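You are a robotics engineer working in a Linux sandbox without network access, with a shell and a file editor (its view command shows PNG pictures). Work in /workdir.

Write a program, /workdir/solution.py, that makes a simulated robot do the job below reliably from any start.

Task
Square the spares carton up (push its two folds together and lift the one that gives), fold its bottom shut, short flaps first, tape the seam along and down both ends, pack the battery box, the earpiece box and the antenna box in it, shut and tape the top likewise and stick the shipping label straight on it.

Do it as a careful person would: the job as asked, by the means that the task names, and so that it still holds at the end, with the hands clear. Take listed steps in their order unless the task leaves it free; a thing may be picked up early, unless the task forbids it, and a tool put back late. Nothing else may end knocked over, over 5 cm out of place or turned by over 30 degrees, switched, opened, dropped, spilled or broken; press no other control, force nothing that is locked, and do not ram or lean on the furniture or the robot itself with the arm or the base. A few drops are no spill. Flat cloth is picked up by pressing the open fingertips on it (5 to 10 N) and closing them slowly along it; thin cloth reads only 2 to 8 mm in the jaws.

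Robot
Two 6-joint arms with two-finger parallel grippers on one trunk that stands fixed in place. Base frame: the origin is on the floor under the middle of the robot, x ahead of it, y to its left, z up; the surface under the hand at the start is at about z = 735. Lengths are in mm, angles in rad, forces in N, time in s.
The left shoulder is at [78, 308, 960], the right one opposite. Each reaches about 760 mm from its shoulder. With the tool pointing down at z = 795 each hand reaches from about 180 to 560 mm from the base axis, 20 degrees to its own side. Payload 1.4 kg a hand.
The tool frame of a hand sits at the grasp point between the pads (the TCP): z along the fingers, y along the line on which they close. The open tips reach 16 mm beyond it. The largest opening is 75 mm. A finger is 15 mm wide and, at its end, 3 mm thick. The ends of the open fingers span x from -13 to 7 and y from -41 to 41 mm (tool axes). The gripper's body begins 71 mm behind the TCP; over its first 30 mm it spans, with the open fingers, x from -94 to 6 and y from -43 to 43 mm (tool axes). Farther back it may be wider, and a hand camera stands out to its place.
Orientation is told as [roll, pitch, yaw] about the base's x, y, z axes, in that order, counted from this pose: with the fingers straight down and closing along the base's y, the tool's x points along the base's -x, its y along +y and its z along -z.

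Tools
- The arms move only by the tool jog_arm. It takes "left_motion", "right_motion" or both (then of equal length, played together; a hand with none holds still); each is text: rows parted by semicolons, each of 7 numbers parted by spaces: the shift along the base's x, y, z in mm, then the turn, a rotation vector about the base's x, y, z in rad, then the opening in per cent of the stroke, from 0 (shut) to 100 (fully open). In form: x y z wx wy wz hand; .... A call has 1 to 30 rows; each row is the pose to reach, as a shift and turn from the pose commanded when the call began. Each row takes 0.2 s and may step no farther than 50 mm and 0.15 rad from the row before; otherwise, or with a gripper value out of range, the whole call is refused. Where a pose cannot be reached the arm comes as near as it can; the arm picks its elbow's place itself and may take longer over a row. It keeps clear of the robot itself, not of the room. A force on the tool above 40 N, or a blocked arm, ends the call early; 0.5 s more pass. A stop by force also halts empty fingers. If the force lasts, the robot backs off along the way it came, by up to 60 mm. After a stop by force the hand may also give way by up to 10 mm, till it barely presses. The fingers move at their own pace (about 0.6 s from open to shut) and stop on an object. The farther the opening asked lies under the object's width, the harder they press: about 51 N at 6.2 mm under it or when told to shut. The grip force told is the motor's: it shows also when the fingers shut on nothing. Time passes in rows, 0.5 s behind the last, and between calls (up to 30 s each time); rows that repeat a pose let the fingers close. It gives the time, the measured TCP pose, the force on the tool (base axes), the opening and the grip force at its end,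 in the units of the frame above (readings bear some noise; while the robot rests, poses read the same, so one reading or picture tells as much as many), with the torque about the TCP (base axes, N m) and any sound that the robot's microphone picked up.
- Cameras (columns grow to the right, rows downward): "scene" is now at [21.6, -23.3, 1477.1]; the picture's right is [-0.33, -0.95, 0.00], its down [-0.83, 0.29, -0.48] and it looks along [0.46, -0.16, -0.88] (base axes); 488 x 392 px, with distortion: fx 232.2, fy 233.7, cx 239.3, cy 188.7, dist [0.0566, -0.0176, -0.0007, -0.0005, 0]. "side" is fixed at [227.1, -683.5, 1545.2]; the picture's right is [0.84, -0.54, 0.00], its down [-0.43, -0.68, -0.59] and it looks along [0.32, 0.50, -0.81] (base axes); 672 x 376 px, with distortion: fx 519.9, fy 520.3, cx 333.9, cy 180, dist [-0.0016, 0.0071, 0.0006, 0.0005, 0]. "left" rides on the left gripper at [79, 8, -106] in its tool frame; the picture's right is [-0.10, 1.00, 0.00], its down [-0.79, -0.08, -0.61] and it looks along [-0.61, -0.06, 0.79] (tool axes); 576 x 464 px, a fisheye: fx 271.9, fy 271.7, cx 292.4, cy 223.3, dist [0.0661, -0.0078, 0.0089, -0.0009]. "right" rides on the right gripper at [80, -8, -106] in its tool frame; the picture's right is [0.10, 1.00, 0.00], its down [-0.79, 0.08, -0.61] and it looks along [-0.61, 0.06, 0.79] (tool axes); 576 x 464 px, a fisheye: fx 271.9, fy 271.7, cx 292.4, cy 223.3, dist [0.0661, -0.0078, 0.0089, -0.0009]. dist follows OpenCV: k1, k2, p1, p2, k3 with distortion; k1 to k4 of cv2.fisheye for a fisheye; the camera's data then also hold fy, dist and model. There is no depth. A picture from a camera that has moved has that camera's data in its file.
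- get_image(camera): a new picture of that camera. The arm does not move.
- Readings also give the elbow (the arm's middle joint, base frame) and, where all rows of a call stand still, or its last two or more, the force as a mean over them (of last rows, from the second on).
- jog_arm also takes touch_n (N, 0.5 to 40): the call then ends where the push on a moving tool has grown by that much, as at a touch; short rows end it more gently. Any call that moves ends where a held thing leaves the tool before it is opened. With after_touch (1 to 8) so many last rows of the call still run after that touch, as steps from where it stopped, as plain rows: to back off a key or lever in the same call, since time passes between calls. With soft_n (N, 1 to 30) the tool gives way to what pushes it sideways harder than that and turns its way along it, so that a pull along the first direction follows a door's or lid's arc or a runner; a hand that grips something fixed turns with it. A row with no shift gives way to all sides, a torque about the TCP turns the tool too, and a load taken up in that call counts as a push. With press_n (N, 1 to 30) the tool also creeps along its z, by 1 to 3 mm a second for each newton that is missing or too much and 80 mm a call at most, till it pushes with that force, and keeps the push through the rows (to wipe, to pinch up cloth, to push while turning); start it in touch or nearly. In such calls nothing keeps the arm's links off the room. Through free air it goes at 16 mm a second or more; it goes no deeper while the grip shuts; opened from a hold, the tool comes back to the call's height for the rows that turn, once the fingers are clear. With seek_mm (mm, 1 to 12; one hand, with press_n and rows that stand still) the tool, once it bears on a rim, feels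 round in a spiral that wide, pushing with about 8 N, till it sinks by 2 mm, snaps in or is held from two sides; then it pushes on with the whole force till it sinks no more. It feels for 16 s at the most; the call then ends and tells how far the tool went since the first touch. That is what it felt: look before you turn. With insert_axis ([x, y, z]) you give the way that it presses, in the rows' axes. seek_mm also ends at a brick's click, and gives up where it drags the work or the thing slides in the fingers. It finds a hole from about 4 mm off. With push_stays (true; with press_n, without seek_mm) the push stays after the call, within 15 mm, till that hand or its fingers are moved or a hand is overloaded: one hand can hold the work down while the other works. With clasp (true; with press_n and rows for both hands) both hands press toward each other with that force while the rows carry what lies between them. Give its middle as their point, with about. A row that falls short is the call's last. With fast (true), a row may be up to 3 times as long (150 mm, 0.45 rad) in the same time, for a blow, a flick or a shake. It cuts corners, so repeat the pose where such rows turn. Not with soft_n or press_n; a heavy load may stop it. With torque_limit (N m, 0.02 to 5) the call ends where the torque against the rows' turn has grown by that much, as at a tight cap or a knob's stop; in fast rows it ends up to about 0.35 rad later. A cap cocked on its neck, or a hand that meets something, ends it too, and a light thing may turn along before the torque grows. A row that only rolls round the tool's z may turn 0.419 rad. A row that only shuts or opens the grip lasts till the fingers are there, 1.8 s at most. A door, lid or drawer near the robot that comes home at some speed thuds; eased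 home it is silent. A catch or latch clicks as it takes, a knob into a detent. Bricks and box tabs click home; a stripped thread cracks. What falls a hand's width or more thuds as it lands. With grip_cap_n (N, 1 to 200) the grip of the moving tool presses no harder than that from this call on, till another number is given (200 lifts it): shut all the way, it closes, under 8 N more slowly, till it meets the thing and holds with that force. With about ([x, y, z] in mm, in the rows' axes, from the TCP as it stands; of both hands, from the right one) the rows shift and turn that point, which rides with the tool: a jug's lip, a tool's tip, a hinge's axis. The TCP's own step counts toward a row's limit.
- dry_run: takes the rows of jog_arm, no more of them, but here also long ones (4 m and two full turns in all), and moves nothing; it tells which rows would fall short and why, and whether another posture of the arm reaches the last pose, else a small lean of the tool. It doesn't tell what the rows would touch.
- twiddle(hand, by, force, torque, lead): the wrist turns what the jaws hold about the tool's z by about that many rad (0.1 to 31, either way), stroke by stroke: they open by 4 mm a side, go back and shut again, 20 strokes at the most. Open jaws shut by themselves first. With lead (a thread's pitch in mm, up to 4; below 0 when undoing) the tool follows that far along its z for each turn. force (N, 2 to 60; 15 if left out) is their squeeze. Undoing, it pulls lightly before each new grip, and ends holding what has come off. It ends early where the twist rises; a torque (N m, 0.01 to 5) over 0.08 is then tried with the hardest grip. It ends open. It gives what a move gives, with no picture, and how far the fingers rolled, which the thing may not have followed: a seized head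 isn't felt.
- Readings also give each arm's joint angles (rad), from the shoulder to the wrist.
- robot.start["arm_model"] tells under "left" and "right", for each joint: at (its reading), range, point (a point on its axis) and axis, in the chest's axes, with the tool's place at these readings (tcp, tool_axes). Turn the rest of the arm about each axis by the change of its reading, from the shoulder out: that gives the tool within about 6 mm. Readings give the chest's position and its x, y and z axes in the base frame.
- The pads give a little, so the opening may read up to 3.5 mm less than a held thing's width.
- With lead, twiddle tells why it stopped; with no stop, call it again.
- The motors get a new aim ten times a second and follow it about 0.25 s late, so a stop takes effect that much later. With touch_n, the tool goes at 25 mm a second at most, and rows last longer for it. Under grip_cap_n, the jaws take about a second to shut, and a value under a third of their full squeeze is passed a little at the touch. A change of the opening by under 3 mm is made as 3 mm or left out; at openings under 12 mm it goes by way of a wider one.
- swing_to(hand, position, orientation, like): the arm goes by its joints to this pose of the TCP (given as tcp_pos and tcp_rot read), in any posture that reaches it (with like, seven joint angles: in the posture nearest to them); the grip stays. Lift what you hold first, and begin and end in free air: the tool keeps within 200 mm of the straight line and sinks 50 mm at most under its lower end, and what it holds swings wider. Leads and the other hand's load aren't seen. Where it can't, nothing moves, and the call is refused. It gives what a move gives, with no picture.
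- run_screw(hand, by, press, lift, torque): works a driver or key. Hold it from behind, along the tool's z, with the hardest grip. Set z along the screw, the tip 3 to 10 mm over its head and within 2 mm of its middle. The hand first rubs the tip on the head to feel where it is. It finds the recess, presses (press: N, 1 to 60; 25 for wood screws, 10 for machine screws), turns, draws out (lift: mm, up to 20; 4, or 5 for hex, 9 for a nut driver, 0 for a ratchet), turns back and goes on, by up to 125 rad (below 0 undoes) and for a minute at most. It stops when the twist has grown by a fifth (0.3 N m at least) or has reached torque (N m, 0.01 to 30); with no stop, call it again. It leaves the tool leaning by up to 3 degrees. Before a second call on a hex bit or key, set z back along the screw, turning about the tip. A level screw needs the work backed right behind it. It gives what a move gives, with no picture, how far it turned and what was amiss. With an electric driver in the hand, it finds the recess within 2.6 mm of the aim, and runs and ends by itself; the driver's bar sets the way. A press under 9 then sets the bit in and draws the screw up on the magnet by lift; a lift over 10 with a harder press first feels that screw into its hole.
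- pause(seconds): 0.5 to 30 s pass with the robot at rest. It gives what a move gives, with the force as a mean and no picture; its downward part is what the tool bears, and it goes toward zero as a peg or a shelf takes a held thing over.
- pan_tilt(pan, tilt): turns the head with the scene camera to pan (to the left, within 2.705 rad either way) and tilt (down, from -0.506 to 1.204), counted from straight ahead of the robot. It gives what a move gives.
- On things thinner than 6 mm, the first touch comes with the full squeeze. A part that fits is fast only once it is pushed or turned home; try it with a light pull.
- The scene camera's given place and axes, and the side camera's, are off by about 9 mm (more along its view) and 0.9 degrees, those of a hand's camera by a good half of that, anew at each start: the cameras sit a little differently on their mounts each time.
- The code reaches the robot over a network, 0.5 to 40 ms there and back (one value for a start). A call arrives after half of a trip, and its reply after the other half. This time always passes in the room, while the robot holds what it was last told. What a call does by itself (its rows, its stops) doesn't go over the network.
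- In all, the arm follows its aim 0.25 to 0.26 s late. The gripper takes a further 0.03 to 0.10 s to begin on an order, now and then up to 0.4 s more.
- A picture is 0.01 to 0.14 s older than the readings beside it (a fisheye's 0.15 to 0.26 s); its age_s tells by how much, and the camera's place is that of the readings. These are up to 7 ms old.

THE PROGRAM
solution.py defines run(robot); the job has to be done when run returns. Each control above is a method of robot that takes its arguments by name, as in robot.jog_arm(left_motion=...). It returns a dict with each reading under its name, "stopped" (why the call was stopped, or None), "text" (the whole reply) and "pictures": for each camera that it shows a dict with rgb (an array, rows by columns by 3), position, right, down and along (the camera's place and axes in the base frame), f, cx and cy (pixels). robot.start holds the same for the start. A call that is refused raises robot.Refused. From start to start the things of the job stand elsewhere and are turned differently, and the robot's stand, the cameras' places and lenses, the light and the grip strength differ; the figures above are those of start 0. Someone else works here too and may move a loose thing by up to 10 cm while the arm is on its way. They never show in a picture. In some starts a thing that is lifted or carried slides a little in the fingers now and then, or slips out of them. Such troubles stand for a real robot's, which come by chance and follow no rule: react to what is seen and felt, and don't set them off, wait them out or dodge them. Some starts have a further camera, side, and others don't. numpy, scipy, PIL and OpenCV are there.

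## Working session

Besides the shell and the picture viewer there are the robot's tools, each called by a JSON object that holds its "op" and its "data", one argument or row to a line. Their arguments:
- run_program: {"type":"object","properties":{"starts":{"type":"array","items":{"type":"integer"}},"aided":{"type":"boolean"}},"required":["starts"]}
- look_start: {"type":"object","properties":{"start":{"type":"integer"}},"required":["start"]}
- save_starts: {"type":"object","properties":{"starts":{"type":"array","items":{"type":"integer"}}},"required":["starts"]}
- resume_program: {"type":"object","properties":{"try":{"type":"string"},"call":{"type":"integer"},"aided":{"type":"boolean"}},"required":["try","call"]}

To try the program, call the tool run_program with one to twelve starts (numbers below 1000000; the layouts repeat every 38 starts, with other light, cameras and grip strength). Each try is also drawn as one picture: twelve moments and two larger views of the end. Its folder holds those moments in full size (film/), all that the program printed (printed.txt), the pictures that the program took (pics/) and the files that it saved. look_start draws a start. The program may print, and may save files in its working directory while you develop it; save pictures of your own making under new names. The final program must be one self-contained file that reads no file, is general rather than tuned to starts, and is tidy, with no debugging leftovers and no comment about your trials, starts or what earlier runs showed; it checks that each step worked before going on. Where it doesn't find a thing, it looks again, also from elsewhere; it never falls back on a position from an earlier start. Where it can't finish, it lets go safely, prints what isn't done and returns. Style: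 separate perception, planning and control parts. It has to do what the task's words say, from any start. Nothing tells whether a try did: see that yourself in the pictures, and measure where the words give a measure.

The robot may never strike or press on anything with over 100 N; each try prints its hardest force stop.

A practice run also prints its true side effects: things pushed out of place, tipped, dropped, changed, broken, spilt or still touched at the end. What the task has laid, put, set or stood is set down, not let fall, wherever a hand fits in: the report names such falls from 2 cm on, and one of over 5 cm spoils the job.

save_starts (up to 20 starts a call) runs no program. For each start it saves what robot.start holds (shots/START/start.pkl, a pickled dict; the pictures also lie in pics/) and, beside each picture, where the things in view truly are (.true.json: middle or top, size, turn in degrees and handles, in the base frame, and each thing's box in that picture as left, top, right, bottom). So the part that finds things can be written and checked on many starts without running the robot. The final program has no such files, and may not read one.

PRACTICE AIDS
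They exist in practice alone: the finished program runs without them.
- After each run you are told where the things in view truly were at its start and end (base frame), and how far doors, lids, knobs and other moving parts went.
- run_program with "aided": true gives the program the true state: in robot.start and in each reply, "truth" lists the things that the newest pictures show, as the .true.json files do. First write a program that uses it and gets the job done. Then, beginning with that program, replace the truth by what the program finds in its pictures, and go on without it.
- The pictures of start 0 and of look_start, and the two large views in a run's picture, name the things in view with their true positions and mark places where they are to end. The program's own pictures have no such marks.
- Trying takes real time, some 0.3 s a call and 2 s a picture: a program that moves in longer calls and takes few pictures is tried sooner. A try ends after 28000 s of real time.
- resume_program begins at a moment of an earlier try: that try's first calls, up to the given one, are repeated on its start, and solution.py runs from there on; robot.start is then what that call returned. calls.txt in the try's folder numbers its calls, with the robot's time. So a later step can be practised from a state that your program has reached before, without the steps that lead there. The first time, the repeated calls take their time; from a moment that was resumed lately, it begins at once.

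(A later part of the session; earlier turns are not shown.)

```bash
cd /workdir && sed -n 1,280p src/job.py
```

```text
from eyes import *

# ======================================================================================================================
# The steps of the job
# ======================================================================================================================

FINGERTIPS = Load(TIP * EZ)
BOX_SQUEEZE = 22.0


def succeeds(action):
    try:
        action()
    except Failed as trouble:
        print(f'Trouble: {trouble}.')
        return False
    return True


class Job:
    """Each step looks first, and returns True if it finds its work done; else it does the next part of that work."""

    def __init__(self, robot):
        self.arms = Arms(robot)
        self.eyes = Eyes(robot, self.arms)
        self.things = self.arms.things
        self.layout = self.grip = self.grasp = self.gun_spot = self.carried = None
        self.unfolded, self.overfolded, self.packed, self.unchecked = set(), [], set(), None
        self.tries, self.effort, self.jammed = 0, 1.0, False
        self.misreading = -6.0                          # of the roller's height, as the gun gives in the fingers

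    def plan(self):
        """What is to be done, the step that does it, and how many turns it may take."""
        return [('look the table over', self.survey, 4),
                ('move the tape gun aside', lambda: self.move_gun(self.layout.aside), 8),
                ('square the carton up', self.square_up, 18),
                ('stand the carton on end', self.stand_up, 10),
                ('fold the bottom shut', self.fold_shut, 24),
                ('tape the bottom', self.tape, 14),
                ('turn the carton over', self.turn_over, 10),
                ('pack the boxes', self.pack, 20),
                ('fold the top shut', self.fold_shut, 24),
                ('tape the top', self.tape, 14),
                ('stick the label on', self.label, 9),
                ('put the tape gun back', lambda: self.move_gun(self.layout.back), 8)]

    def repeat(self, step, turns):
        self.tries = 0
        for _ in range(turns):
            try:
                if step():
                    return True
            except Failed as trouble:
                print(f'Trouble: {trouble}.')
                self.let_go()
        return False

    def let_go(self):
        """Frees both hands. What fails is tried once more after the rest."""
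        parts = [self.arms.relax, partial(self.free, 'left'), partial(self.free, 'right')]
        for part in [part for part in parts if not succeeds(part)]:
            succeeds(part)

    def free(self, hand):
        """A hand opens only once it has set down what it carries."""
        {'left': self.put_box_back, 'right': self.put_gun_back}[hand]()
        if not self.arms.at_rest(hand):
            self.arms.release(hand)
            self.arms.draw_back(hand)
            self.arms.rest([hand])

    def stand_clear(self):
        self.arms.rest()
        return True

    @property
    def carton(self):
        return self.things['carton']

    @property
    def table(self):
        return self.things['table']

    # Looking ----------------------------------------------------------------------------------------------------------

    def survey(self):
        if 'scene' not in self.eyes.mounts:
            self.eyes.calibrate_head()
        table = self.eyes.find('table', find_table)
        leaflet = self.eyes.search(lambda picture: find_leaflet(picture, table))
        if leaflet:
            self.things['leaflet'] = leaflet
        self.see_feeder()
        for hand in HANDS:
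            if hand not in self.eyes.mounts:
                self.eyes.calibrate_arm(hand, self.see_flat)
        fixed = self.arms.obstacles('table', 'gun', 'carton', *BOX_SIZES)
        self.layout = Layout(table, fixed, self.see_gun(), self.see_flat())
        self.see_boxes()
        return True

    def see_feeder(self):
        guess = Feeder(self.table.x + 350, self.table.y - 170, 0)
        return self.eyes.find('feeder', lambda picture: find_feeder(picture, guess, 200, self.table))

    def see_gun(self):
        guess = Gun(self.table.x + 210, self.table.y - 820, 0)
        return self.eyes.find('gun', lambda picture: find_gun(picture, guess, 200, range(-48, 97, 8), self.table))

    def see_flat(self):
        guess = Tube(self.table.x + 190, self.table.y - 430, -90)
        return self.eyes.find('carton', lambda picture: find_flat(picture, guess, 200, range(-180, 0, 6), self.table))

    def see_box(self, name):
        """A box as the head sees it; failing that, as behind the carton, the left hand looks down on it."""
        def finder(picture):
            box = find_box(picture, Box(self.table.x + 190, self.table.y - 190, 0, name), 300, self.table)
            return box if box and not is_hidden(picture, box, self.carton) else None

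        box, last = self.eyes.search(finder), self.things.get(name)
        if last and not box:
            outward = unit(EZ + 0.3 * unit(np.r_[last.xy - self.carton.xy, 0]))
            box = find_box(self.eyes.look_at('left', last.origin, outward, 330), last, 150, self.table)
        return self.eyes.note(name, box)

    def see_boxes(self):
        return [self.see_box(name) for name in BOX_SIZES if name not in self.packed]

    def see_carton(self, *guesses, turn=20):
        """The carton in the likeliest of these states, each given with its doubts."""
        return self.eyes.find('carton', lambda picture: find_likeliest(picture, guesses, turn, self.table))

    def see_lying(self):
        tube = self.carton
        angles = range(2, 107, 8) if tube.angle > 10 else [2]
        return self.see_carton(*[(replace(tube, angle=angle), {}) for angle in angles])

    def see_standing(self):
        doubts = {side: range(-15, 106, 10) for side in self.unfolded}
        self.unfolded = set()
        return self.see_carton((self.carton, doubts))

    # Moving things on the table ---------------------------------------------------------------------------------------

    def drag(self, ways, name, force):
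        """The hands that have room bear on a thing with their fingertips and take it along."""
        def aims(stations, down, onward=0.0):
            return {hand: [way.aim(i, 0, onward * unit(way.tip(i) - way.tip(i - 1) + 1e-6) - down * EZ)
                           for i in stations] for hand, way in ways.items()}

        ways = {hand: way for hand, way in ways.items() if way.score > 0} or ways
        for hand, way in ways.items():
            self.arms.loads[hand] = FINGERTIPS
            self.arms.travel(hand, workable(way, f'drag the {name}').aim(0, 0))
        self.eyes.confirm(name, hand if len(ways) == 1 else None)
        last = len(way.p) - 1
        self.arms.go(step=8, **aims([1], 0))
        self.arms.go(rise=2.5, **aims([1, 1], force))
        level = min(self.arms.point(hand)[2], way.tip(1)[2])
        for i in range(2, last):
            self.arms.go(step=10, turn=0.05, **aims([i], force, 0.45 * force + 0.2))
            if self.arms.point(hand)[2] < level - 15:
                raise Failed(f'the fingertips slipped off the {name}')
        self.arms.go(step=15, **aims([last - 1, last], 0))
        self.arms.loads.update(dict.fromkeys(ways, Load()))

    def drag_carton(self, spot):
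        self.drag(shut_dragging_ways(self.carton, spot, self.arms.obstacles('carton')), 'carton', 5)
        self.things['carton'] = self.carton.put(spot)

    def park_box(self, keep_out):
        """Slides one box out of the way or into reach; False if none needs it."""
        boxes = self.see_boxes()
        moves = parking_moves(boxes, keep_out, self.arms.obstacles('table', *BOX_SIZES), self.layout)
        if moves:
            self.slide_box(*moves[0])
        return bool(moves)

    def slide_box(self, box, goal):
        """By its sides or, where the fingers have no room there, by its top."""
        obstacles = self.arms.around('left', box.name)
        way = sliding_way(box, goal, obstacles)
        if way.score > 0.1:
            self.grip_box(box, way)
            self.arms.go(step=12, left=[way.aim(i) for i in CARRYING])
            self.arms.go(step=15, cap=200, left=[Aim(grip=(box.size[1] + 14) / STROKE)] * 3 + [way.aim(-1)])
        else:
            self.drag({'left': box_dragging_way(box, goal, obstacles)}, box.name, 4)
        self.things[box.name] = goal

    def grip_box(self, box, way):
        opening = opening_for(box, self.arms.obstacles(box.name))
        self.arms.travel('left', workable(way, f'take the {box.name}').aim(0, opening))
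        seen = find_box(self.eyes.confirm(box.name, 'left'), box, 25, self.table) or box
        aside = np.clip(box.local(seen.origin)[1], -20, 20) * (abs(wrapped(seen.yaw - box.yaw, 180)) < 8)
        self.arms.go(step=12, left=[Aim(p + aside * box.b) for p in way.p[:2]])
        self.arms.jaws('left', *[0] * 10, cap=BOX_SQUEEZE)
        self.check_box(box, 10)

    def check_box(self, box, slack=4):
        if np.abs(self.arms.width('left') + 1 - box.size[1:]).min() > slack:
            raise Failed(f'the {box.name} is not between the fingers')

    def pinch(self, way):
        """The left hand comes down over an upright flap and shuts on it."""
        self.arms.travel('left', way.aim(0, 60))
        self.arms.go(step=15, left=way.aim(1))
        self.arms.jaws('left', 30, 10, 0, 0, 0, cap=200)
        self.check_pinch()

    def check_pinch(self):
        if not 1 < self.arms.width('left') < 7:
            raise Failed('the flap is not between the fingers')

    def unpinch(self):
        self.arms.go(left=[Aim(push=ZERO)] + [Aim(grip=grip) for grip in (15, 30, 45, 60)])
        aim = self.arms.aims['left']
        self.arms.go(step=15, left=Aim(aim.p - 45 * aim.R[:, 2] + 15 * EZ))

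    def tow(self, spot):
        way = workable(towing_way(self.carton, spot, self.arms.around('left', 'carton')), 'tow the carton')
        self.pinch(way)
        self.things['carton'] = self.carton.put(spot)
        self.arms.go(step=10, turn=0.04, left=[way.aim(i, push=0.8 * EZ) for i in CARRYING])
        self.unpinch()

    # The tape gun -----------------------------------------------------------------------------------------------------

    def take_gun(self, way):
        gun = self.things['gun']
        self.arms.travel('right', workable(way, 'take the tape gun').aim(0, 60))
        self.eyes.confirm('gun', 'right')
        self.arms.go(step=15, right=way.aim(1))
        self.arms.go(cap=200, right=[Aim(grip=grip) for grip in (40, 30, 0, 0, 0)])
        self.check_gun()
        self.grip, self.grasp, self.gun_spot = gun.local(way.p[1]), gun.R.T @ way.R[1], self.things.pop('gun')
        self.arms.loads['right'] = Load((Gun.ROLLER - self.grip) @ self.grasp, (Gun.BALANCE - self.grip) @ self.grasp,
                                        Gun.WEIGHT, gun_balls(self.grasp, self.grip))
        self.arms.go(step=10, right=Aim(way.p[1] + 25 * EZ))
        self.check_gun()

    def check_gun(self):
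        if not 17 < self.arms.width('right') < 27:
            raise Failed("the tape gun's handle is not between the fingers")

    def put_gun(self, spot):
        p, R = spot.world(self.grip), spot.R @ self.grasp
        self.arms.go(turn=0.08, right=Aim(p + 25 * EZ, R))
        self.arms.go(step=8, right=Aim(p))
        self.arms.loads['right'], self.things['gun'], self.grasp = Load(), spot, None
        self.arms.go(right=[Aim(), Aim(), Aim(grip=30), Aim(grip=45), Aim(grip=60), Aim(), Aim(p + 55 * EZ)])

    def put_gun_back(self):
        if self.grasp is not None and self.arms.width('right') < 10:
            self.grasp = None
        if self.grasp is not None:
            spot = self.gun_spot
            self.arms.go(right=[Aim(push=ZERO), Aim(self.arms.aims['right'].p + 20 * EZ)])
            self.arms.travel('right', Aim(spot.world(self.grip) + 55 * EZ, spot.R @ self.grasp))
            self.put_gun(spot)

    def move_gun(self, spot, leeway=18):
        """A handle out of reach is nudged first; where no one grasp suits both ends, the gun is set down half way."""
        gun, obstacles = self.see_gun(), self.arms.around('right', 'gun')
        if gun.near(spot, leeway, leeway / 2):
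            return True
        way = gun_moving_way(gun, spot, obstacles)
        if way.score < 0.1 and gun.yaw > -10 and gun_moving_way(gun, gun, obstacles).score < 0.1:
            return self.drag({'right': gun_nudging_way(gun, obstacles)}, 'gun', 0)
        if way.score < 0.03:
            spot = gun.toward(spot, 0.5)
        self.take_gun(gun_moving_way(gun, spot, obstacles))
        self.put_gun(spot)

    # Squaring the carton up -------------------------------------------------------------------------------------------

    def square_up(self):
        tube = self.see_lying()
        if tube.angle > 87:
            return True
```

```bash
cd /workdir && sed -n 528,722p src/job.py; sed -n 850,862p src/job.py
```

```text
        if not -15 < self.arms.point('left')[2] - self.carton.rim < 30:
            raise Failed('the long flaps are not held flat')
        self.things['carton'], self.unfolded = self.carton.shut(), set()

    # Turning the carton over ------------------------------------------------------------------------------------------

    def turn_over(self):
        upright, spot = self.layout.packing, self.layout.rolling
        carton = self.see_carton((spot.put(self.carton), {}), turn=25)
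        roll = find_roll(self.eyes.picture(), carton)
        if roll == 180:
            self.things['carton'], self.overfolded = upright.put(carton), []
        elif roll == 90:
            lying = Block(vec(carton.x, carton.y, TABLE + HALF_WIDE), carton.R @ rx(-90), TALL_HALF)
            self.roll([lying] + rolling_blocks(spot, upright)[ON_SIDE:])
        elif carton.near(spot, 22, 8):
            self.roll(rolling_blocks(carton, upright))
        else:
            self.drag_carton(spot)
        return roll == 180

    def roll(self, blocks):
        """Clasps the end walls near an upper edge, and rolls the carton over backward between the fingers."""
        def aims(stations, force):
            return {hand: [way.aim(i, 0, TOWARD_MIDDLE[hand] * force * blocks[i].R[:, 0] - downs[i] * EZ)
                           for i in stations] for hand, way in ways.items()}

        def apart(i, out, back):
            return {hand: Aim(way.p[i] - TOWARD_MIDDLE[hand] * out * blocks[i].R[:, 0] - back * way.R[i][:, 2],
                              way.R[i], 0, ZERO) for hand, way in ways.items()}

        arms, obstacles, downs = self.arms, self.arms.obstacles('carton'), [row[4] for row in ROLLING[-len(blocks):]]
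        ways = {hand: workable(clasping_way(hand, blocks, obstacles), 'turn the carton over') for hand in HANDS}
        for hand, aim in apart(0, 25, 0).items():
            arms.loads[hand] = Load(13 * EZ)
            arms.travel(hand, aim)
        arms.go(step=8, rise=2.5, **{hand: aims([0], 0)[hand] + aims([0], 10)[hand] for hand in HANDS})
        for last in range(1, len(blocks)):
            if min(abs(arms.force(hand) @ blocks[last - 1].R[:, 0]) for hand in HANDS) < 2.5:
                raise Failed('the carton slipped out of the clasp')
            arms.go(step=12, turn=0.05, **aims([last], 10))
        arms.go(**aims([last], 0))
        arms.go(step=15, **apart(last, 12, 35))
        arms.loads.update(dict.fromkeys(HANDS, Load()))
        self.things['carton'] = self.layout.packing

    # Packing ----------------------------------------------------------------------------------------------------------

    def pack(self):
        if self.unchecked:
            self.look_inside(self.see_standing())
        if len(self.packed) == len(BOX_SIZES):
            return True
        carton, boxes, self.unchecked = self.see_standing(), self.see_boxes(), None
        box, spot = boxes[0], self.layout.filling(carton, boxes)
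        if not carton.near(spot, 12, 4):
            return self.tow(spot)
        way = grasping_way(box, self.arms.around('left', box.name))
        if way.score < 0.05 and self.park_box([carton.body()]):
            return False
        self.take_box(box, way)
        self.put_box(box, self.carton)
        self.look_inside(self.carton)

    def take_box(self, box, way):
        """Lifts a box, and takes it over the carton with room for it to swing down in the fingers."""
        arms, (length, width, height) = self.arms, box.size
        self.grip_box(box, way)
        self.check_box(box)
        level = box.world(grid((15 - length / 2, 0, length / 2 - 15), [0], [height / 2]).T)
        middles = np.r_[level, [way.tip(1) - (length - FROM_END - width / 2) * EZ]]
        arms.loads['left'] = Load(balls=np.c_[(middles - way.p[1]) @ way.R[1], [width / 2 + 3] * 4])
        self.carried, self.unchecked = (self.things.pop(box.name), way), box.name
        arms.go(step=15, left=way.aim(0))
        self.check_box(box)
        arms.travel('left', packing_aim(self.carton, ENTRY, 0, HOVER))
        self.check_box(box)
        self.eyes.confirm('carton')
        self.things['carton'] = find_again(self.eyes.picture(), self.carton)

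    def put_box_back(self):
        """Lays a box that is still in the fingers back on the table."""
        arms, (box, way) = self.arms, self.carried or (None, None)
        if box and arms.width('left') > 15:
            if norm(self.carton.local(arms.point('left'))[:2]) < HALF_WIDE:
                arms.go(step=15, left=[packing_aim(self.carton, ENTRY, 0, z, push=ZERO)
                                       for z in np.linspace(max(arms.point('left')[2], 780), HOVER, 4)])
            aims = laying_aims(box, way)
            arms.travel('left', aims[0])
            arms.go(step=10, left=aims + [Aim()] * 2 + [Aim(grip=(box.size[1] + 14) / STROKE)] * 3 + [way.aim(0)])
            self.things[box.name] = box
        self.carried = None

    def put_box(self, box, carton):
        """Sets a box on the floor and, gripped anew at its end, takes it to its lane, clear of the short flaps."""
        def aims(*stations):
            return [packing_aim(carton, *station) for station in stations]

        def along():
            return carton.local(arms.point('left'))[0]

        arms, side, still = self.arms, BOX_SIDES[box.name], [Aim()] * 2
        loose = [Aim(grip=(arms.width('left') + 10) / STROKE)] * 4
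        arms.go(step=15, left=aims((ENTRY, 0, 950), (ENTRY, 0, 880), (ENTRY, 0, 800)))
        for lane in side * INNER_LANE + vec(0, 9, -9):
            arms.go(step=8, left=aims((46, lane, 795, None, ZERO), (46, lane, 760), (46, lane, 753, None, -1.5 * EZ)))
            if arms.point('left')[2] < 768:
                break
        if arms.point('left')[2] > 792:
            raise Failed(f'the {box.name} does not come down flat')
        arms.loads['left'], self.carried, end = Load(), None, along() + FROM_END
        arms.go(step=6, left=loose + aims((end - 7, lane, 756, None, ZERO)) + still + [Aim(grip=0)] * 5)
        near, outer = max(along() - end + max(FAR_END, box.size[0] / 2) - 2, NEAREST), side * OUTER_LANE or lane
        arms.go(step=6, left=aims((near, lane, 760), (near, outer, 766)))
        if along() > near + 7:
            arms.go(rise=1, left=Aim(push=EZ - 2 * carton.a))
        arms.go(step=6, left=aims((near, outer, 760, None, ZERO)) + still + loose)
        arms.go(step=12, cap=200, left=aims((near, outer, 785), (NEAREST, 0, 800)))
        if side > 0:
            arms.go(step=8, left=[Aim(grip=0)] * 3 + aims((NEAREST, 0, 755), (NEAREST - 8, 0, 755)))
            self.spread()
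            arms.go(step=12, left=aims((NEAREST, 0, 800)))
        arms.go(step=18, left=aims((ENTRY, 0, 805), (ENTRY, 0, 880), (ENTRY, 0, 965)))

    def spread(self):
        """The fingers push two boxes apart, in steps so short that they stop before they crush them on the walls."""
        for grip in np.arange(24, 75, 4.5):
            self.arms.jaws('left', grip, grip)
            if self.arms.width('left') < grip * STROKE - 0.8:
                break
        self.arms.jaws('left', *[grip - 20] * 3)

    def look_inside(self, carton):
        """Notes whether the box that was carried last lies in the carton."""
        if is_inside(self.eyes.look_at('left', carton.at(0, 0, -75), EZ, 320), carton, self.unchecked):
            self.packed, self.unchecked = self.packed | {self.unchecked}, None

    # Labelling --------------------------------------------------------------------------------------------------------

    def label(self):
        carton = self.see_carton((self.carton, {}))
        label = find_label(self.eyes.picture(), carton)
        if label:
            self.press_label(label)
            return True
        feeder = self.see_feeder()
        ways = partial(labelling_ways, feeder, obstacles=self.arms.obstacles('feeder', 'carton'))
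        spot = self.layout.labelling(carton, ways)
        if not carton.near(spot, 15, 5):
            return self.drag_carton(spot)
        peeling, laying = ways(carton)
        self.peel_label(workable(peeling, 'take the label'), feeder.a)
        self.lay_label(workable(laying, 'lay the label'))

    def peel_label(self, way, onward):
        """The fingers reach farther after each miss, and draw back if they catch the feeder's plate as well."""
        arms, deeper = self.arms, min(7 * self.tries, 14)
        arms.travel('left', way.aim(0, 30))
        arms.go(step=8, cap=200, left=way.aim(1))
        self.tries += 1
        for depth in range(deeper, -15, -7):
            arms.go(step=8, left=[Aim(grip=30)] * 3 + [Aim(way.p[2] + depth * onward)])
            arms.jaws('left', 15, 8, 0, 0, 0)
            if arms.width('left') < 1.5:
                return arms.go(step=8, left=[way.aim(i) for i in range(3, len(PEELING))])
        raise Failed('the label is not between the fingers')

    def lay_label(self, laying):
        """The left hand drapes the label on the carton, and lets go once the right one holds it down."""
        arms = self.arms
        arms.loads['left'] = Load(balls=vec((0, 0, 50, 45), (0, 0, 85, 45)))
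        arms.travel('left', laying.aim(0), step=30, turn=0.1)
        arms.go(step=5, left=[laying.aim(i) for i in range(1, 6)])
        arms.loads['left'] = Load()
        way = self.dab(self.carton.at(35, LABEL_LANE, 4))
        arms.go(step=4, left=[laying.aim(6, 14)] * 4 + [laying.aim(7), laying.aim(8)])
        arms.go(step=15, right=[Aim(push=ZERO), way.aim(-1)])

    def dab(self, point):
        """The right fingertips come down on a point and press on it."""
        way = workable(pressing_way('right', point[None], self.arms.around('right', 'carton')), 'press the label')
        self.arms.travel('right', way.aim(0, 0))
        self.arms.go(step=8, right=[way.aim(1), way.aim(1, push=-8 * EZ), Aim()])
        return way

    def press_label(self, label):
        points = label.world(grid((46, 23, 0, -23, -46), [0], [label.z - TABLE]).T)
        way = workable(pressing_way('right', points, self.arms.around('right', 'carton')), 'press the label')
        self.arms.travel('right', way.aim(0, 0))
        for i in range(1, len(points) + 1):
            above = Aim(way.p[i] + 14 * EZ, way.R[i], 0, ZERO)
            self.arms.go(step=10, right=[above, way.aim(i), way.aim(i, push=-8 * EZ), Aim(), Aim(push=ZERO), above])
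        self.arms.go(right=way.aim(-1))


        arms.go(left=[Aim(push=ZERO), Aim(way.p[2] + 30 * EZ + 40 * b)])
        arms.rest(['left'])
        self.move((-self.WALL - 35, 50, 35), step=15)


def run(robot):
    job = Job(robot)
    plan = job.plan()
    while plan and job.repeat(*plan[0][1:]):
        plan.pop(0)
    if plan:
        print('Not done:', '; '.join(what for what, _, _ in plan))
    job.repeat(job.stand_clear, 2)
```

```bash
cd /workdir && cat src/eyes.py; grep -n "^    def \|^def \|^class " src/planning.py
```

```text
from perception import *
from control import *

# ======================================================================================================================
# Looking
# ======================================================================================================================

GAZES = ((-0.08, 1.15), (-0.4, 1.05), (0.25, 1.1))      # the head's pan and tilt, in rad


class Eyes:
    """Takes pictures and looks for things in them, from other poses if need be."""

    def __init__(self, robot, arms):
        self.robot, self.arms, self.gaze = robot, arms, None
        self.mounts, self.shades, self.doubted = {}, {}, {}

    def picture(self, gaze=GAZES[0]):
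        if gaze != self.gaze:
            self.arms.call('pan_tilt', pan=gaze[0], tilt=gaze[1])
            self.gaze = gaze
        data = self.robot.get_image(camera='scene')['pictures']['scene']
        return self.develop('scene', data, self.arms.balls(HANDS, 13))

    def hand_picture(self, hand):
        p, R = self.arms.pose(hand)
        data = carried(self.robot.get_image(camera=hand)['pictures'][hand], self.arms.reading(hand), (p, R))
        fingers = self.arms.tool(hand)[len(HAND_BALLS):]
        return self.develop(hand, data, Balls(p + fingers[:, :3] @ R.T, fingers[:, 3]))

    def develop(self, camera, data, arms):
        """A camera's first pictures tell the table's shade, for later ones that show little of the table."""
        shades = self.shades.setdefault(camera, [])
        picture = Picture(data, arms, self.mounts.get(camera), np.median(shades[:10], 0) if len(shades) > 2 else None)
        shades.append(picture.shade)
        return picture

    def search(self, finder, hands=HANDS):
        """What the finder makes of a picture, with these hands out of the way; None if no view shows it."""
        for wide in (False, True)[:1 + bool(hands)]:
            self.arms.rest(hands, wide)
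            for gaze in GAZES:
                found = finder(self.picture(gaze))
                if found is not None:
                    return found
        return None

    def look_at(self, hand, point, outward, distance, aside=0.4):
        """A picture that a hand takes of a point of a surface."""
        way = looking_way(hand, point, outward, self.arms.around(hand), distance, aside)
        self.arms.travel(hand, workable(way, 'take a look').aim(0, 100))
        return self.hand_picture(hand)

    def find(self, name, finder):
        return self.note(name, self.search(finder))

    def note(self, name, thing):
        """Notes where a thing was found, for the arms to keep clear of it."""
        if thing is None:
            raise Failed(f'the {name} was not found')
        self.arms.things[name] = thing
        return thing

    def calibrate_head(self):
        self.arms.rest()
        mounts = [mount for mount in (find_mount(self.picture(gaze)) for gaze in GAZES[::-1]) if mount]
        if mounts:
            shifts, turns = zip(*mounts)
            self.mounts['scene'] = np.mean(shifts, 0), Rotation.from_matrix(turns).mean().as_matrix()

    def calibrate_arm(self, hand, see_flat):
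        """Measures how an arm differs from its readings, by views of the flat carton from its hand."""
        arms, flat, views = self.arms, see_flat(), []
        for aim in viewing_aims(hand, flat, arms.around(hand)):
            with suppress(Failed):
                arms.travel(hand, aim)
                views.append((self.hand_picture(hand), arms.reading(hand)))
        if not see_flat().near(flat, 5, 1.5):
            raise Failed('the carton was moved')
        found = fit_arm(hand, views, flat) if views else None
        if found is None:
            raise Failed(f'the {hand} arm could not be measured')
        FLAWS[hand], self.mounts[hand] = found
        arms.aims[hand] = Aim(*arms.pose(hand)).after(arms.aims[hand])

    def confirm(self, name, hand=None):
        """A picture that makes sure that nobody has moved a thing. A doubt that a new look has settled is dropped."""
        thing, doubted = self.arms.things[name], self.doubted.pop(name, None)
        picture = self.hand_picture(hand) if hand else self.picture()
        if not (doubted and doubted.near(thing, 15, 10)) and has_moved(picture, thing, self.arms.things['table']):
            self.doubted[name] = thing
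            raise Failed(f'the {name} is not where it was')
        return picture
13:class Aim:
20:    def after(self, last):
24:def tip_aim(tip, R, grip=None, push=None):
29:class Way:
36:    def aim(self, index, grip=None, push=None):
39:    def tip(self, index):
42:    def balls(self, tool, extra=0.0):
47:def workable(way, what):
53:def clearance(hand, joints, tool, obstacles):
65:def ease(hand, p, R, tool, obstacles):
78:def room_ease(p, R, tool, obstacles):
84:def best_way(hand, p, R, tool, obstacles, limit=np.inf, liking=0.0):
92:def tip_way(hand, tips, R, tool, obstacles, **options):
96:def gliding_way(hand, p, R, obstacles, limit=np.inf):
116:def route(hand, start, goal, tool, obstacles, margin=25.0):
122:    def rate(ways, steps):
145:def viewing_aims(hand, flat, obstacles, count=10):
160:def looking_way(hand, point, outward, obstacles, distance, aside):
177:def lowered(obstacles, depth):
182:def pressing_way(hand, points, obstacles, hover=35):
188:def dragging_ways(thing, goal, points, obstacles, hover=35):
199:def flat_dragging_ways(flat, goal, obstacles):
205:def shut_dragging_ways(carton, goal, obstacles):
210:def moving_poses(thing, goal, points, R, hover, lift=0):
218:def opening_for(box, obstacles):
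225:def box_holding_way(box, p, R, obstacles, liking=0.0):
234:def sliding_way(box, goal, obstacles):
243:def box_dragging_way(box, goal, obstacles):
250:def towing_way(carton, goal, obstacles):
269:def raising_rows(angle, effort, misses):
276:def fold_span(angle):
281:def backing_aim(tube, out, up, lean=0.7, push=None):
286:def raising_aim(tube, angle, out, lag, lean=0.0, push=None):
293:def overfolding_aim(tube, angle, force=0.0, down=0.0):
300:def way_through(hand, aims, tool, obstacles):
304:def squaring_ways(tube, obstacles):
311:def squaring_line(tube, obstacles):
313:    def rated(across):
320:def tube_nudging_way(tube, obstacles):
326:def tipping_frames(tube, goal):
333:def tipping_way(tube, goal, obstacles):
358:def folding_way(hand, carton, side, angles, turned, choices, obstacles, liking=0.0):
378:def short_folding_way(carton, side, obstacles):
386:def long_folding_way(carton, side, obstacles):
398:def splaying_way(carton, side, obstacles):
408:def flap_holding_way(carton, folding, obstacles):
424:def gun_balls(grasp, grip=Gun.GRIP):
428:def gun_way(gun, obstacles):
435:def gun_moving_way(gun, goal, obstacles):
442:def gun_nudging_way(gun, obstacles):
449:def roller_aim(carton, grasp, along, up, lean, across=0.0, push=None):
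455:def taping_way(carton, obstacles, stations=TAPING):
460:def holding_way(carton, tips, R, grip, stations, obstacles, liking):
471:def seam_holding_way(carton, obstacles):
478:def side_holding_way(carton, obstacles):
485:def taping_ways(carton, obstacles):
504:def rolling_blocks(carton, goal):
516:def clasping_way(hand, blocks, obstacles):
538:def box_grasps(box, spots, tilt=GRASP_TILT):
546:def grasping_way(box, obstacles):
553:def laying_aims(box, way):
560:def packing_aim(carton, along, across, z, grip=None, push=None):
567:def packing_way(carton, obstacles):
584:def labelling_ways(feeder, carton, obstacles):
605:def choose(candidates, scores):
621:def around(thing, xs, ys, yaws, weight=5.0):
627:def room(things, blocks):
633:def swept(*stops):
637:class Layout:
640:    def __init__(self, table, fixed, gun, flat):
666:    def obstacles(self):
669:    def back_scores(self, gun):
672:    def gun_scores(self, gun):
678:    def ready_scores(self, gun):
682:    def aside_scores(self, gun):
686:    def flat_scores(self, tube):
693:    def carton_scores(self, carton):
697:    def short_flap_scores(self, carton):
701:    def standing_scores(self, carton):
707:    def taping_scores(self, carton):
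714:    def packing_scores(self, carton):
723:    def rolling_scores(self, carton):
731:    def folding(self, carton, boxes):
742:    def filling(self, carton, boxes):
761:    def labelling(self, carton, ways):
773:    def suits(self, flat):
778:    def suits_taping(self, carton):
783:    def next_stop(self, flat):
793:    def keep_out(self, flat):
805:def box_gaps(box, spots, obstacles):
807:    def gaps(some):
814:def pair_gaps(box, spots, other, other_spots):
820:def parking_ways(box, keep_out, obstacles, layout):
837:def parking_moves(boxes, keep_out, obstacles, layout):
842:    def spread(values, *axes):
845:    def hindrance(i, j):
853:    def total(order):
```

```bash
cd /workdir && sed -n 1,262p src/planning.py
```

```text
from things import *

# ======================================================================================================================
# Planning: ways for the arms
# ======================================================================================================================

SHUT_HAND = tool_balls(0)
ENOUGH = 0.45                                           # a way with this score needs no bettering
TOWARD_MIDDLE = {'left': 1, 'right': -1}                # along the carton's a


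@dataclass(frozen=True)
class Aim:
    """Where a hand is to be, its opening and the force that it is to exert there. What is left out stays."""
    p: np.ndarray = None
    R: np.ndarray = None
    grip: float = None
    push: np.ndarray = None

    def after(self, last):
        return replace(last, **{name: value for name, value in vars(self).items() if value is not None})


def tip_aim(tip, R, grip=None, push=None):
    return Aim(tip - TIP * R[:, 2], R, grip, push)


@dataclass(frozen=True)
class Way:
    """Poses for a hand, one after another, and how well they suit its arm: 1 is roomy, below 0 impossible."""
    hand: str
    score: float
    p: np.ndarray
    R: np.ndarray

    def aim(self, index, grip=None, push=None):
        return Aim(self.p[index], self.R[index], grip, push)

    def tip(self, index):
        return self.p[index] + TIP * self.R[index][:, 2]

    def balls(self, tool, extra=0.0):
        middles, radii = arm_balls(self.hand, solve(self.hand, self.p, self.R)[0], tool)
        return Balls(middles, radii + extra)


def workable(way, what):
    if way.score <= 0:
        raise Failed(f'the {way.hand} arm has no room to {what}')
    return way


def clearance(hand, joints, tool, obstacles):
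    """The least distance from an arm to the obstacles and to the robot itself."""
    middles, radii = arm_balls(hand, joints, tool)
    gaps = [(obstacle.gap(middles) - radii).min(-1) for obstacle in [*obstacles, MAST]]
    gaps.append((PLATFORM.gap(middles[..., 4:, :]) - radii[4:] - 5).min(-1))
    p, R = tool_pose(hand, joints - FLAWS[hand].angles)  # the robot guards its body by what its motors tell
    gaps.append(PLATFORM.gap(p - FLAWS[hand].shift + R @ HAND_CAMERA) - 33)
    gaps.append((norm(middles[..., :3, None, :] - middles[..., None, 11:, :]) - 40 - radii[11:]).min((-1, -2)))
    gaps.append((norm(middles[..., 9:, :] - ARM_FOOT[hand]) - 60 - radii[9:]).min(-1))
    return np.min(gaps, 0)


def ease(hand, p, R, tool, obstacles):
    """The scores of n ways of m poses each (p: n, m, 3; R: n, m, 3, 3)."""
    joints, margin = solve(hand, p, R)
    score = np.minimum(margin.min(-1) / 0.4, 1.5)
    score[np.abs(np.diff(joints, axis=1)).max((1, 2), initial=0) > 1.6] = -1
    good = score > 0
    if good.any():
        gaps = piecemeal(lambda ways: clearance(hand, ways, tool, obstacles), joints[good], 1 + 600 // p.shape[1])
        room = np.minimum(gaps.min(-1) / 30, 1.5)
        score[good] = np.minimum(score[good], room) + 0.1 * np.maximum(score[good], room) * (room > 0)
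    return score


def room_ease(p, R, tool, obstacles):
    """The scores of the same ways by the room that these balls of the tool have, with no regard to the arm."""
    middles = p[..., None, :] + tool[:, :3] @ np.swapaxes(R, -1, -2)
    return np.min([(obstacle.gap(middles) - tool[:, 3]).min((1, 2)) for obstacle in obstacles], 0) / 30


def best_way(hand, p, R, tool, obstacles, limit=np.inf, liking=0.0):
    """The best of n ways. limit caps their scores, and liking is added to them for the choice."""
    R = np.broadcast_to(R, p.shape + (3,))
    scores = np.minimum(ease(hand, p, R, tool, obstacles), limit)
    best = np.argmax(scores + liking * (scores > 0.1))
    return Way(hand, scores[best], p[best], R[best])


def tip_way(hand, tips, R, tool, obstacles, **options):
    return best_way(hand, tips - TIP * R[..., 2], R, tool, obstacles, **options)


def gliding_way(hand, p, R, obstacles, limit=np.inf):
    """Takes one of n poses at each of m stations (p: m, n, 3), so that the arm has room and the hand turns little."""
    stations, R = np.arange(len(p)), np.broadcast_to(R, p.shape + (3,))
    scores = ease(hand, p.reshape(-1, 1, 3), R.reshape(-1, 1, 3, 3), SHUT_HAND, obstacles).reshape(p.shape[:2])
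    scores = np.minimum(scores, limit)
    kept = stations[:, None], np.argsort(-scores)[:, :250]
    scores, p, R = scores[kept], p[kept], R[kept]
    rolls, costs = solve(hand, p, R)[0][..., 5], np.exp(np.minimum(-scores / 0.2, 12))
    total, came_from = costs[0], []
    for i in stations[1:]:
        turning = 3 - R[i - 1].reshape(-1, 9) @ R[i].reshape(-1, 9).T
        options = total[:, None] + 2 * turning + 9 * (np.abs(rolls[i - 1][:, None] - rolls[i]) > 1.5)
        came_from.append(options.argmin(0))
        total = options.min(0) + costs[i]
    picks = [total.argmin()]
    for before in reversed(came_from):
        picks.insert(0, before[picks[0]])
    return Way(hand, scores[stations, picks].min(), p[stations, picks], R[stations, picks])


def route(hand, start, goal, tool, obstacles, margin=25.0):
    """Joint angles along a short way that keeps clear, or None. Near its ends it may be as close as they are."""
    random, ends = np.random.default_rng(0), np.array([start, goal])
    end_gaps, end_places = clearance(hand, ends, tool, obstacles) - 3, tool_pose(hand, ends)[0]
    low, high = LOWEST + vec(0.1, 0.1, 0.6, 0.1, 0.2, 0.1), HIGHEST - vec(0.1, 0.1, 0.1, 0.1, 0.2, 0.1)

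    def rate(ways, steps):
        share = np.linspace(0, 1, steps)[:, None]
        joints = (ways[:, :-1, None] * (1 - share) + ways[:, 1:, None] * share).reshape(len(ways), -1, 6)
        places = tool_pose(hand, joints)[0]
        wanted = np.minimum(margin, (end_gaps + 0.25 * norm(places[..., None, :] - end_places)).min(-1))
        lack = np.maximum(wanted - clearance(hand, joints, tool, obstacles), 0).max(-1)
        return lack, (norm(np.diff(places, axis=1)) + 150 * norm(np.diff(joints, axis=1))).sum(-1) + 300 * lack

    way = np.linspace(start, goal, 5)
    lack = rate(way[None], 12)[0][0]
    if lack == 0:
        return ends
    for spread in (0.5, 0.5, 0.35, 0.25, 0.15, 0.1, 0.06, 0.6, 0.6, 0.4, 0.4, 0.25, 0.15, 0.1, 0.05):
        noise = 0.6 * random.normal(size=(99, 1, 6)) + 0.5 * random.normal(size=(99, 3, 6))
        ways = np.repeat(way[None], 100, 0)
        ways[1:, 1:-1] = np.clip(way[1:-1] + spread * noise * vec(0.6, 0.7, 0.7, 1, 1, 1), low, high)
        lacks, costs = rate(ways, 8)
        way, lack = ways[costs.argmin()], lacks[costs.argmin()]
        if lack < 2 and spread < 0.07:
            break
    return way if lack < 0.5 * margin else None


def viewing_aims(hand, flat, obstacles, count=10):
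    """Poses over the work, as unlike as can be, from which a hand's camera sees the flat carton."""
    random, side = np.random.default_rng(0), TOWARD_MIDDLE[hand]
    R = attitude(*random.uniform((0, -80 - 30 * side, -180), (70, 80 - 30 * side, 180), (6000, 3)).T)
    p = random.uniform((330, -350 + 130 * side, 840), (560, 50 + 130 * side, 1040), (6000, 3)) - TIP * R[..., 2]
    rays = unit(outline(flat.blocks()[0].faces()[5:], 4) - (p + R @ HAND_CAMERA)[:, None]) @ R
    shown = ((rays @ vec(-0.5, 0, 0.87) > 0.66) & (rays @ vec(0.6, 0, 0.8) > 0)).mean(1)
    good = (ease(hand, p[:, None], R[:, None], tool_balls(100), obstacles) > 0.8) * shown
    kept = np.argsort(-good)[:min(150, np.count_nonzero(good))]
    joints, picks = solve(hand, p[kept], R[kept])[0] * vec(2, 2, 2, 1, 1, 0.7), [0]
    while len(picks) < count:
        picks.append(norm(joints[:, None] - joints[picks]).min(1).argmax())
    return [Aim(p[kept[i]], R[kept[i]], 100) for i in sorted(picks, key=lambda i: joints[i, 5])]


def looking_way(hand, point, outward, obstacles, distance, aside):
    """A pose from which a hand's camera looks over the fingertips, as squarely as can be, at a point of a surface."""
    random = np.random.default_rng(0)
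    R = attitude(*random.uniform((0, -180, -180), (75, 180, 180), (6000, 3)).T)
    rays = (R @ unit(random.uniform((-0.35, -aside, 1), (0, aside, 1), (6000, 3)))[..., None])[..., 0]
    p = point - distance * rays - R @ HAND_CAMERA
    return best_way(hand, p[:, None], R[:, None], tool_balls(100), obstacles, -rays @ outward - 0.3)


# ----------------------------------------------------------------------------------------------------------------------
# Moving things on the table

CARRYING = range(3, 11)                                 # the stations of moving_poses that take a thing along
PRESSING = np.array([R for R in attitude(*grid(range(0, 41, 10), range(0, 360, 20), range(0, 360, 30)))
                     if abs(R[2, 0]) < 0.36])           # tool axes with which the fingertips grip on a level surface


def lowered(obstacles, depth):
    """The obstacles, with the table and the flat carton sunk a little so that fingertips may come down to them."""
    return [o.sunk(depth) if isinstance(o, Block) and o.middle[2] < TABLE + 10 else o for o in obstacles]


def pressing_way(hand, points, obstacles, hover=35):
    """A shut hand comes down on the first point, passes the others and rises."""
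    tips = np.vstack([points[0] + hover * EZ, points, points[-1] + hover * EZ])
    return gliding_way(hand, tips[:, None] - TIP * PRESSING[..., 2], PRESSING, lowered(obstacles, 12))


def dragging_ways(thing, goal, points, obstacles, hover=35):
    """Both hands bear on points of a thing (in its own axes) and take it to the goal."""
    ways = {}
    for hand in HANDS:
        passed = np.array([thing.toward(goal, share).world(points[hand]) for share in np.linspace(0, 1, 5)])
        way = ways[hand] = pressing_way(hand, passed, obstacles, hover)
        if way.score > 0:
            obstacles = obstacles + [replace(way, p=way.p[1:-1:2], R=way.R[1:-1:2]).balls(SHUT_HAND, 20)]
    return ways


def flat_dragging_ways(flat, goal, obstacles):
    middle, leftward = vec(Tube.WALL / 2, 0, 11), EY @ flat.toward(goal, 0.5).R
    spread = leftward * min(150, 105 / max(abs(leftward[1]), 0.1))
    return dragging_ways(flat, goal, {'left': middle + spread, 'right': middle - spread}, obstacles)


def shut_dragging_ways(carton, goal, obstacles):
    points = {'left': vec(-85, 45, 4), 'right': vec(70, -45, 4)}
    return dragging_ways(carton, goal, points, obstacles, 30 + 30 * cos(carton.front))


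def moving_poses(thing, goal, points, R, hover, lift=0):
    """For n holds in a thing's own axes: over it, on it, the stations CARRYING, down at the goal, and over that."""
    stations = [(0, hover), (0, 0), *product(np.linspace(0, 1, CARRYING.stop - 2), [lift]), (1, 0), (1, hover)]
    stations = [(thing.toward(goal, share), up) for share, up in stations]
    return (np.stack([there.world(points) + up * EZ for there, up in stations], 1),
            np.stack([there.R @ R for there, _ in stations], 1))


def opening_for(box, obstacles):
    """How far the fingers open to take a box: less where something stands close beside it."""
    sides = box.world(grid((-20, 0, 20), box.size[1] * vec(-0.5, 0.5), [30]).T)
    gap = min((obstacle.gap(sides).min() for obstacle in obstacles), default=np.inf)
    return min(100, (box.size[1] + np.clip(gap - 3, 12, 26)) / STROKE)


def box_holding_way(box, p, R, obstacles, liking=0.0):
    """The best of n ways for the left hand that start over a box and on it. The tips may graze its neighbours."""
    opening, obstacles = opening_for(box, obstacles), lowered(obstacles, 14)
    tool = tool_balls(opening)
    tool[tool[:, 2] > -40, 3] -= 7
    limit = room_ease(p[:, :2], R[:, :2], tool, obstacles)
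    return best_way('left', p, R, tool_balls(opening - 45), obstacles, np.minimum(limit, 0.6), liking)


def sliding_way(box, goal, obstacles):
    """The left hand takes a box by its sides and slides it to the goal."""
    along, tilt, lean, turn, roll = grid((-0.25, 0, 0.25), range(-50, 51, 10), (-10, 0, 10), (-14, 0, 14), (0, 180))
    held = rz(turn) @ rx(lean) @ attitude(tilt, 0, roll)
    points = np.outer(along, box.size[0] * EX) + 13 * EZ - TIP * held[..., 2]
    liking = -np.abs([along / 5, tilt / 1000, lean / 60, turn / 120]).sum(0)
    return box_holding_way(box, *moving_poses(box, goal, points, held, 50), obstacles, liking)


def box_dragging_way(box, goal, obstacles):
    """The left fingertips bear on a box's top and take it to the goal."""
    p, R = moving_poses(box, goal, box.size[2] * EZ - TIP * PRESSING[..., 2], PRESSING, 40)
    stations = [0, 1, *CARRYING, -1]
    return best_way('left', p[:, stations], R[:, stations], SHUT_HAND, obstacles, ENOUGH, -PRESSING[:, 2, 2])


def towing_way(carton, goal, obstacles):
    """The left hand pinches the back flap, which stands up, and takes the carton along by it."""
    along, tilt, lean = grid(range(-100, -39, 15), (45, 55, 65), carton.back * vec(1, 0.5))
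    points = np.outer(along, EX) + (HALF_WIDE - 2) * EY + rx(carton.back) @ vec(0, 0, 66)
    return best_way('left', *moving_poses(carton, goal, points, rx(lean) @ attitude(tilt, 0), 45), tool_balls(60),
                    obstacles, liking=lean / 30 - np.abs(along + 70) / 60 - np.abs(tilt - 55) / 30)


# ----------------------------------------------------------------------------------------------------------------------
# Squaring the carton up and standing it on its top flaps

RAISING = (  # the wall's angle, the push between the hands, how far the tip lags under the fold, the hand's lean
    (2, 24, 3, 0), (4, 24, 3, 0), (7, 24, 3, 0), (11, 22, 3, 0), (22, 14, 8, 0), (32, 8, 10, 0), (45, 5, 14, 0.1),
```

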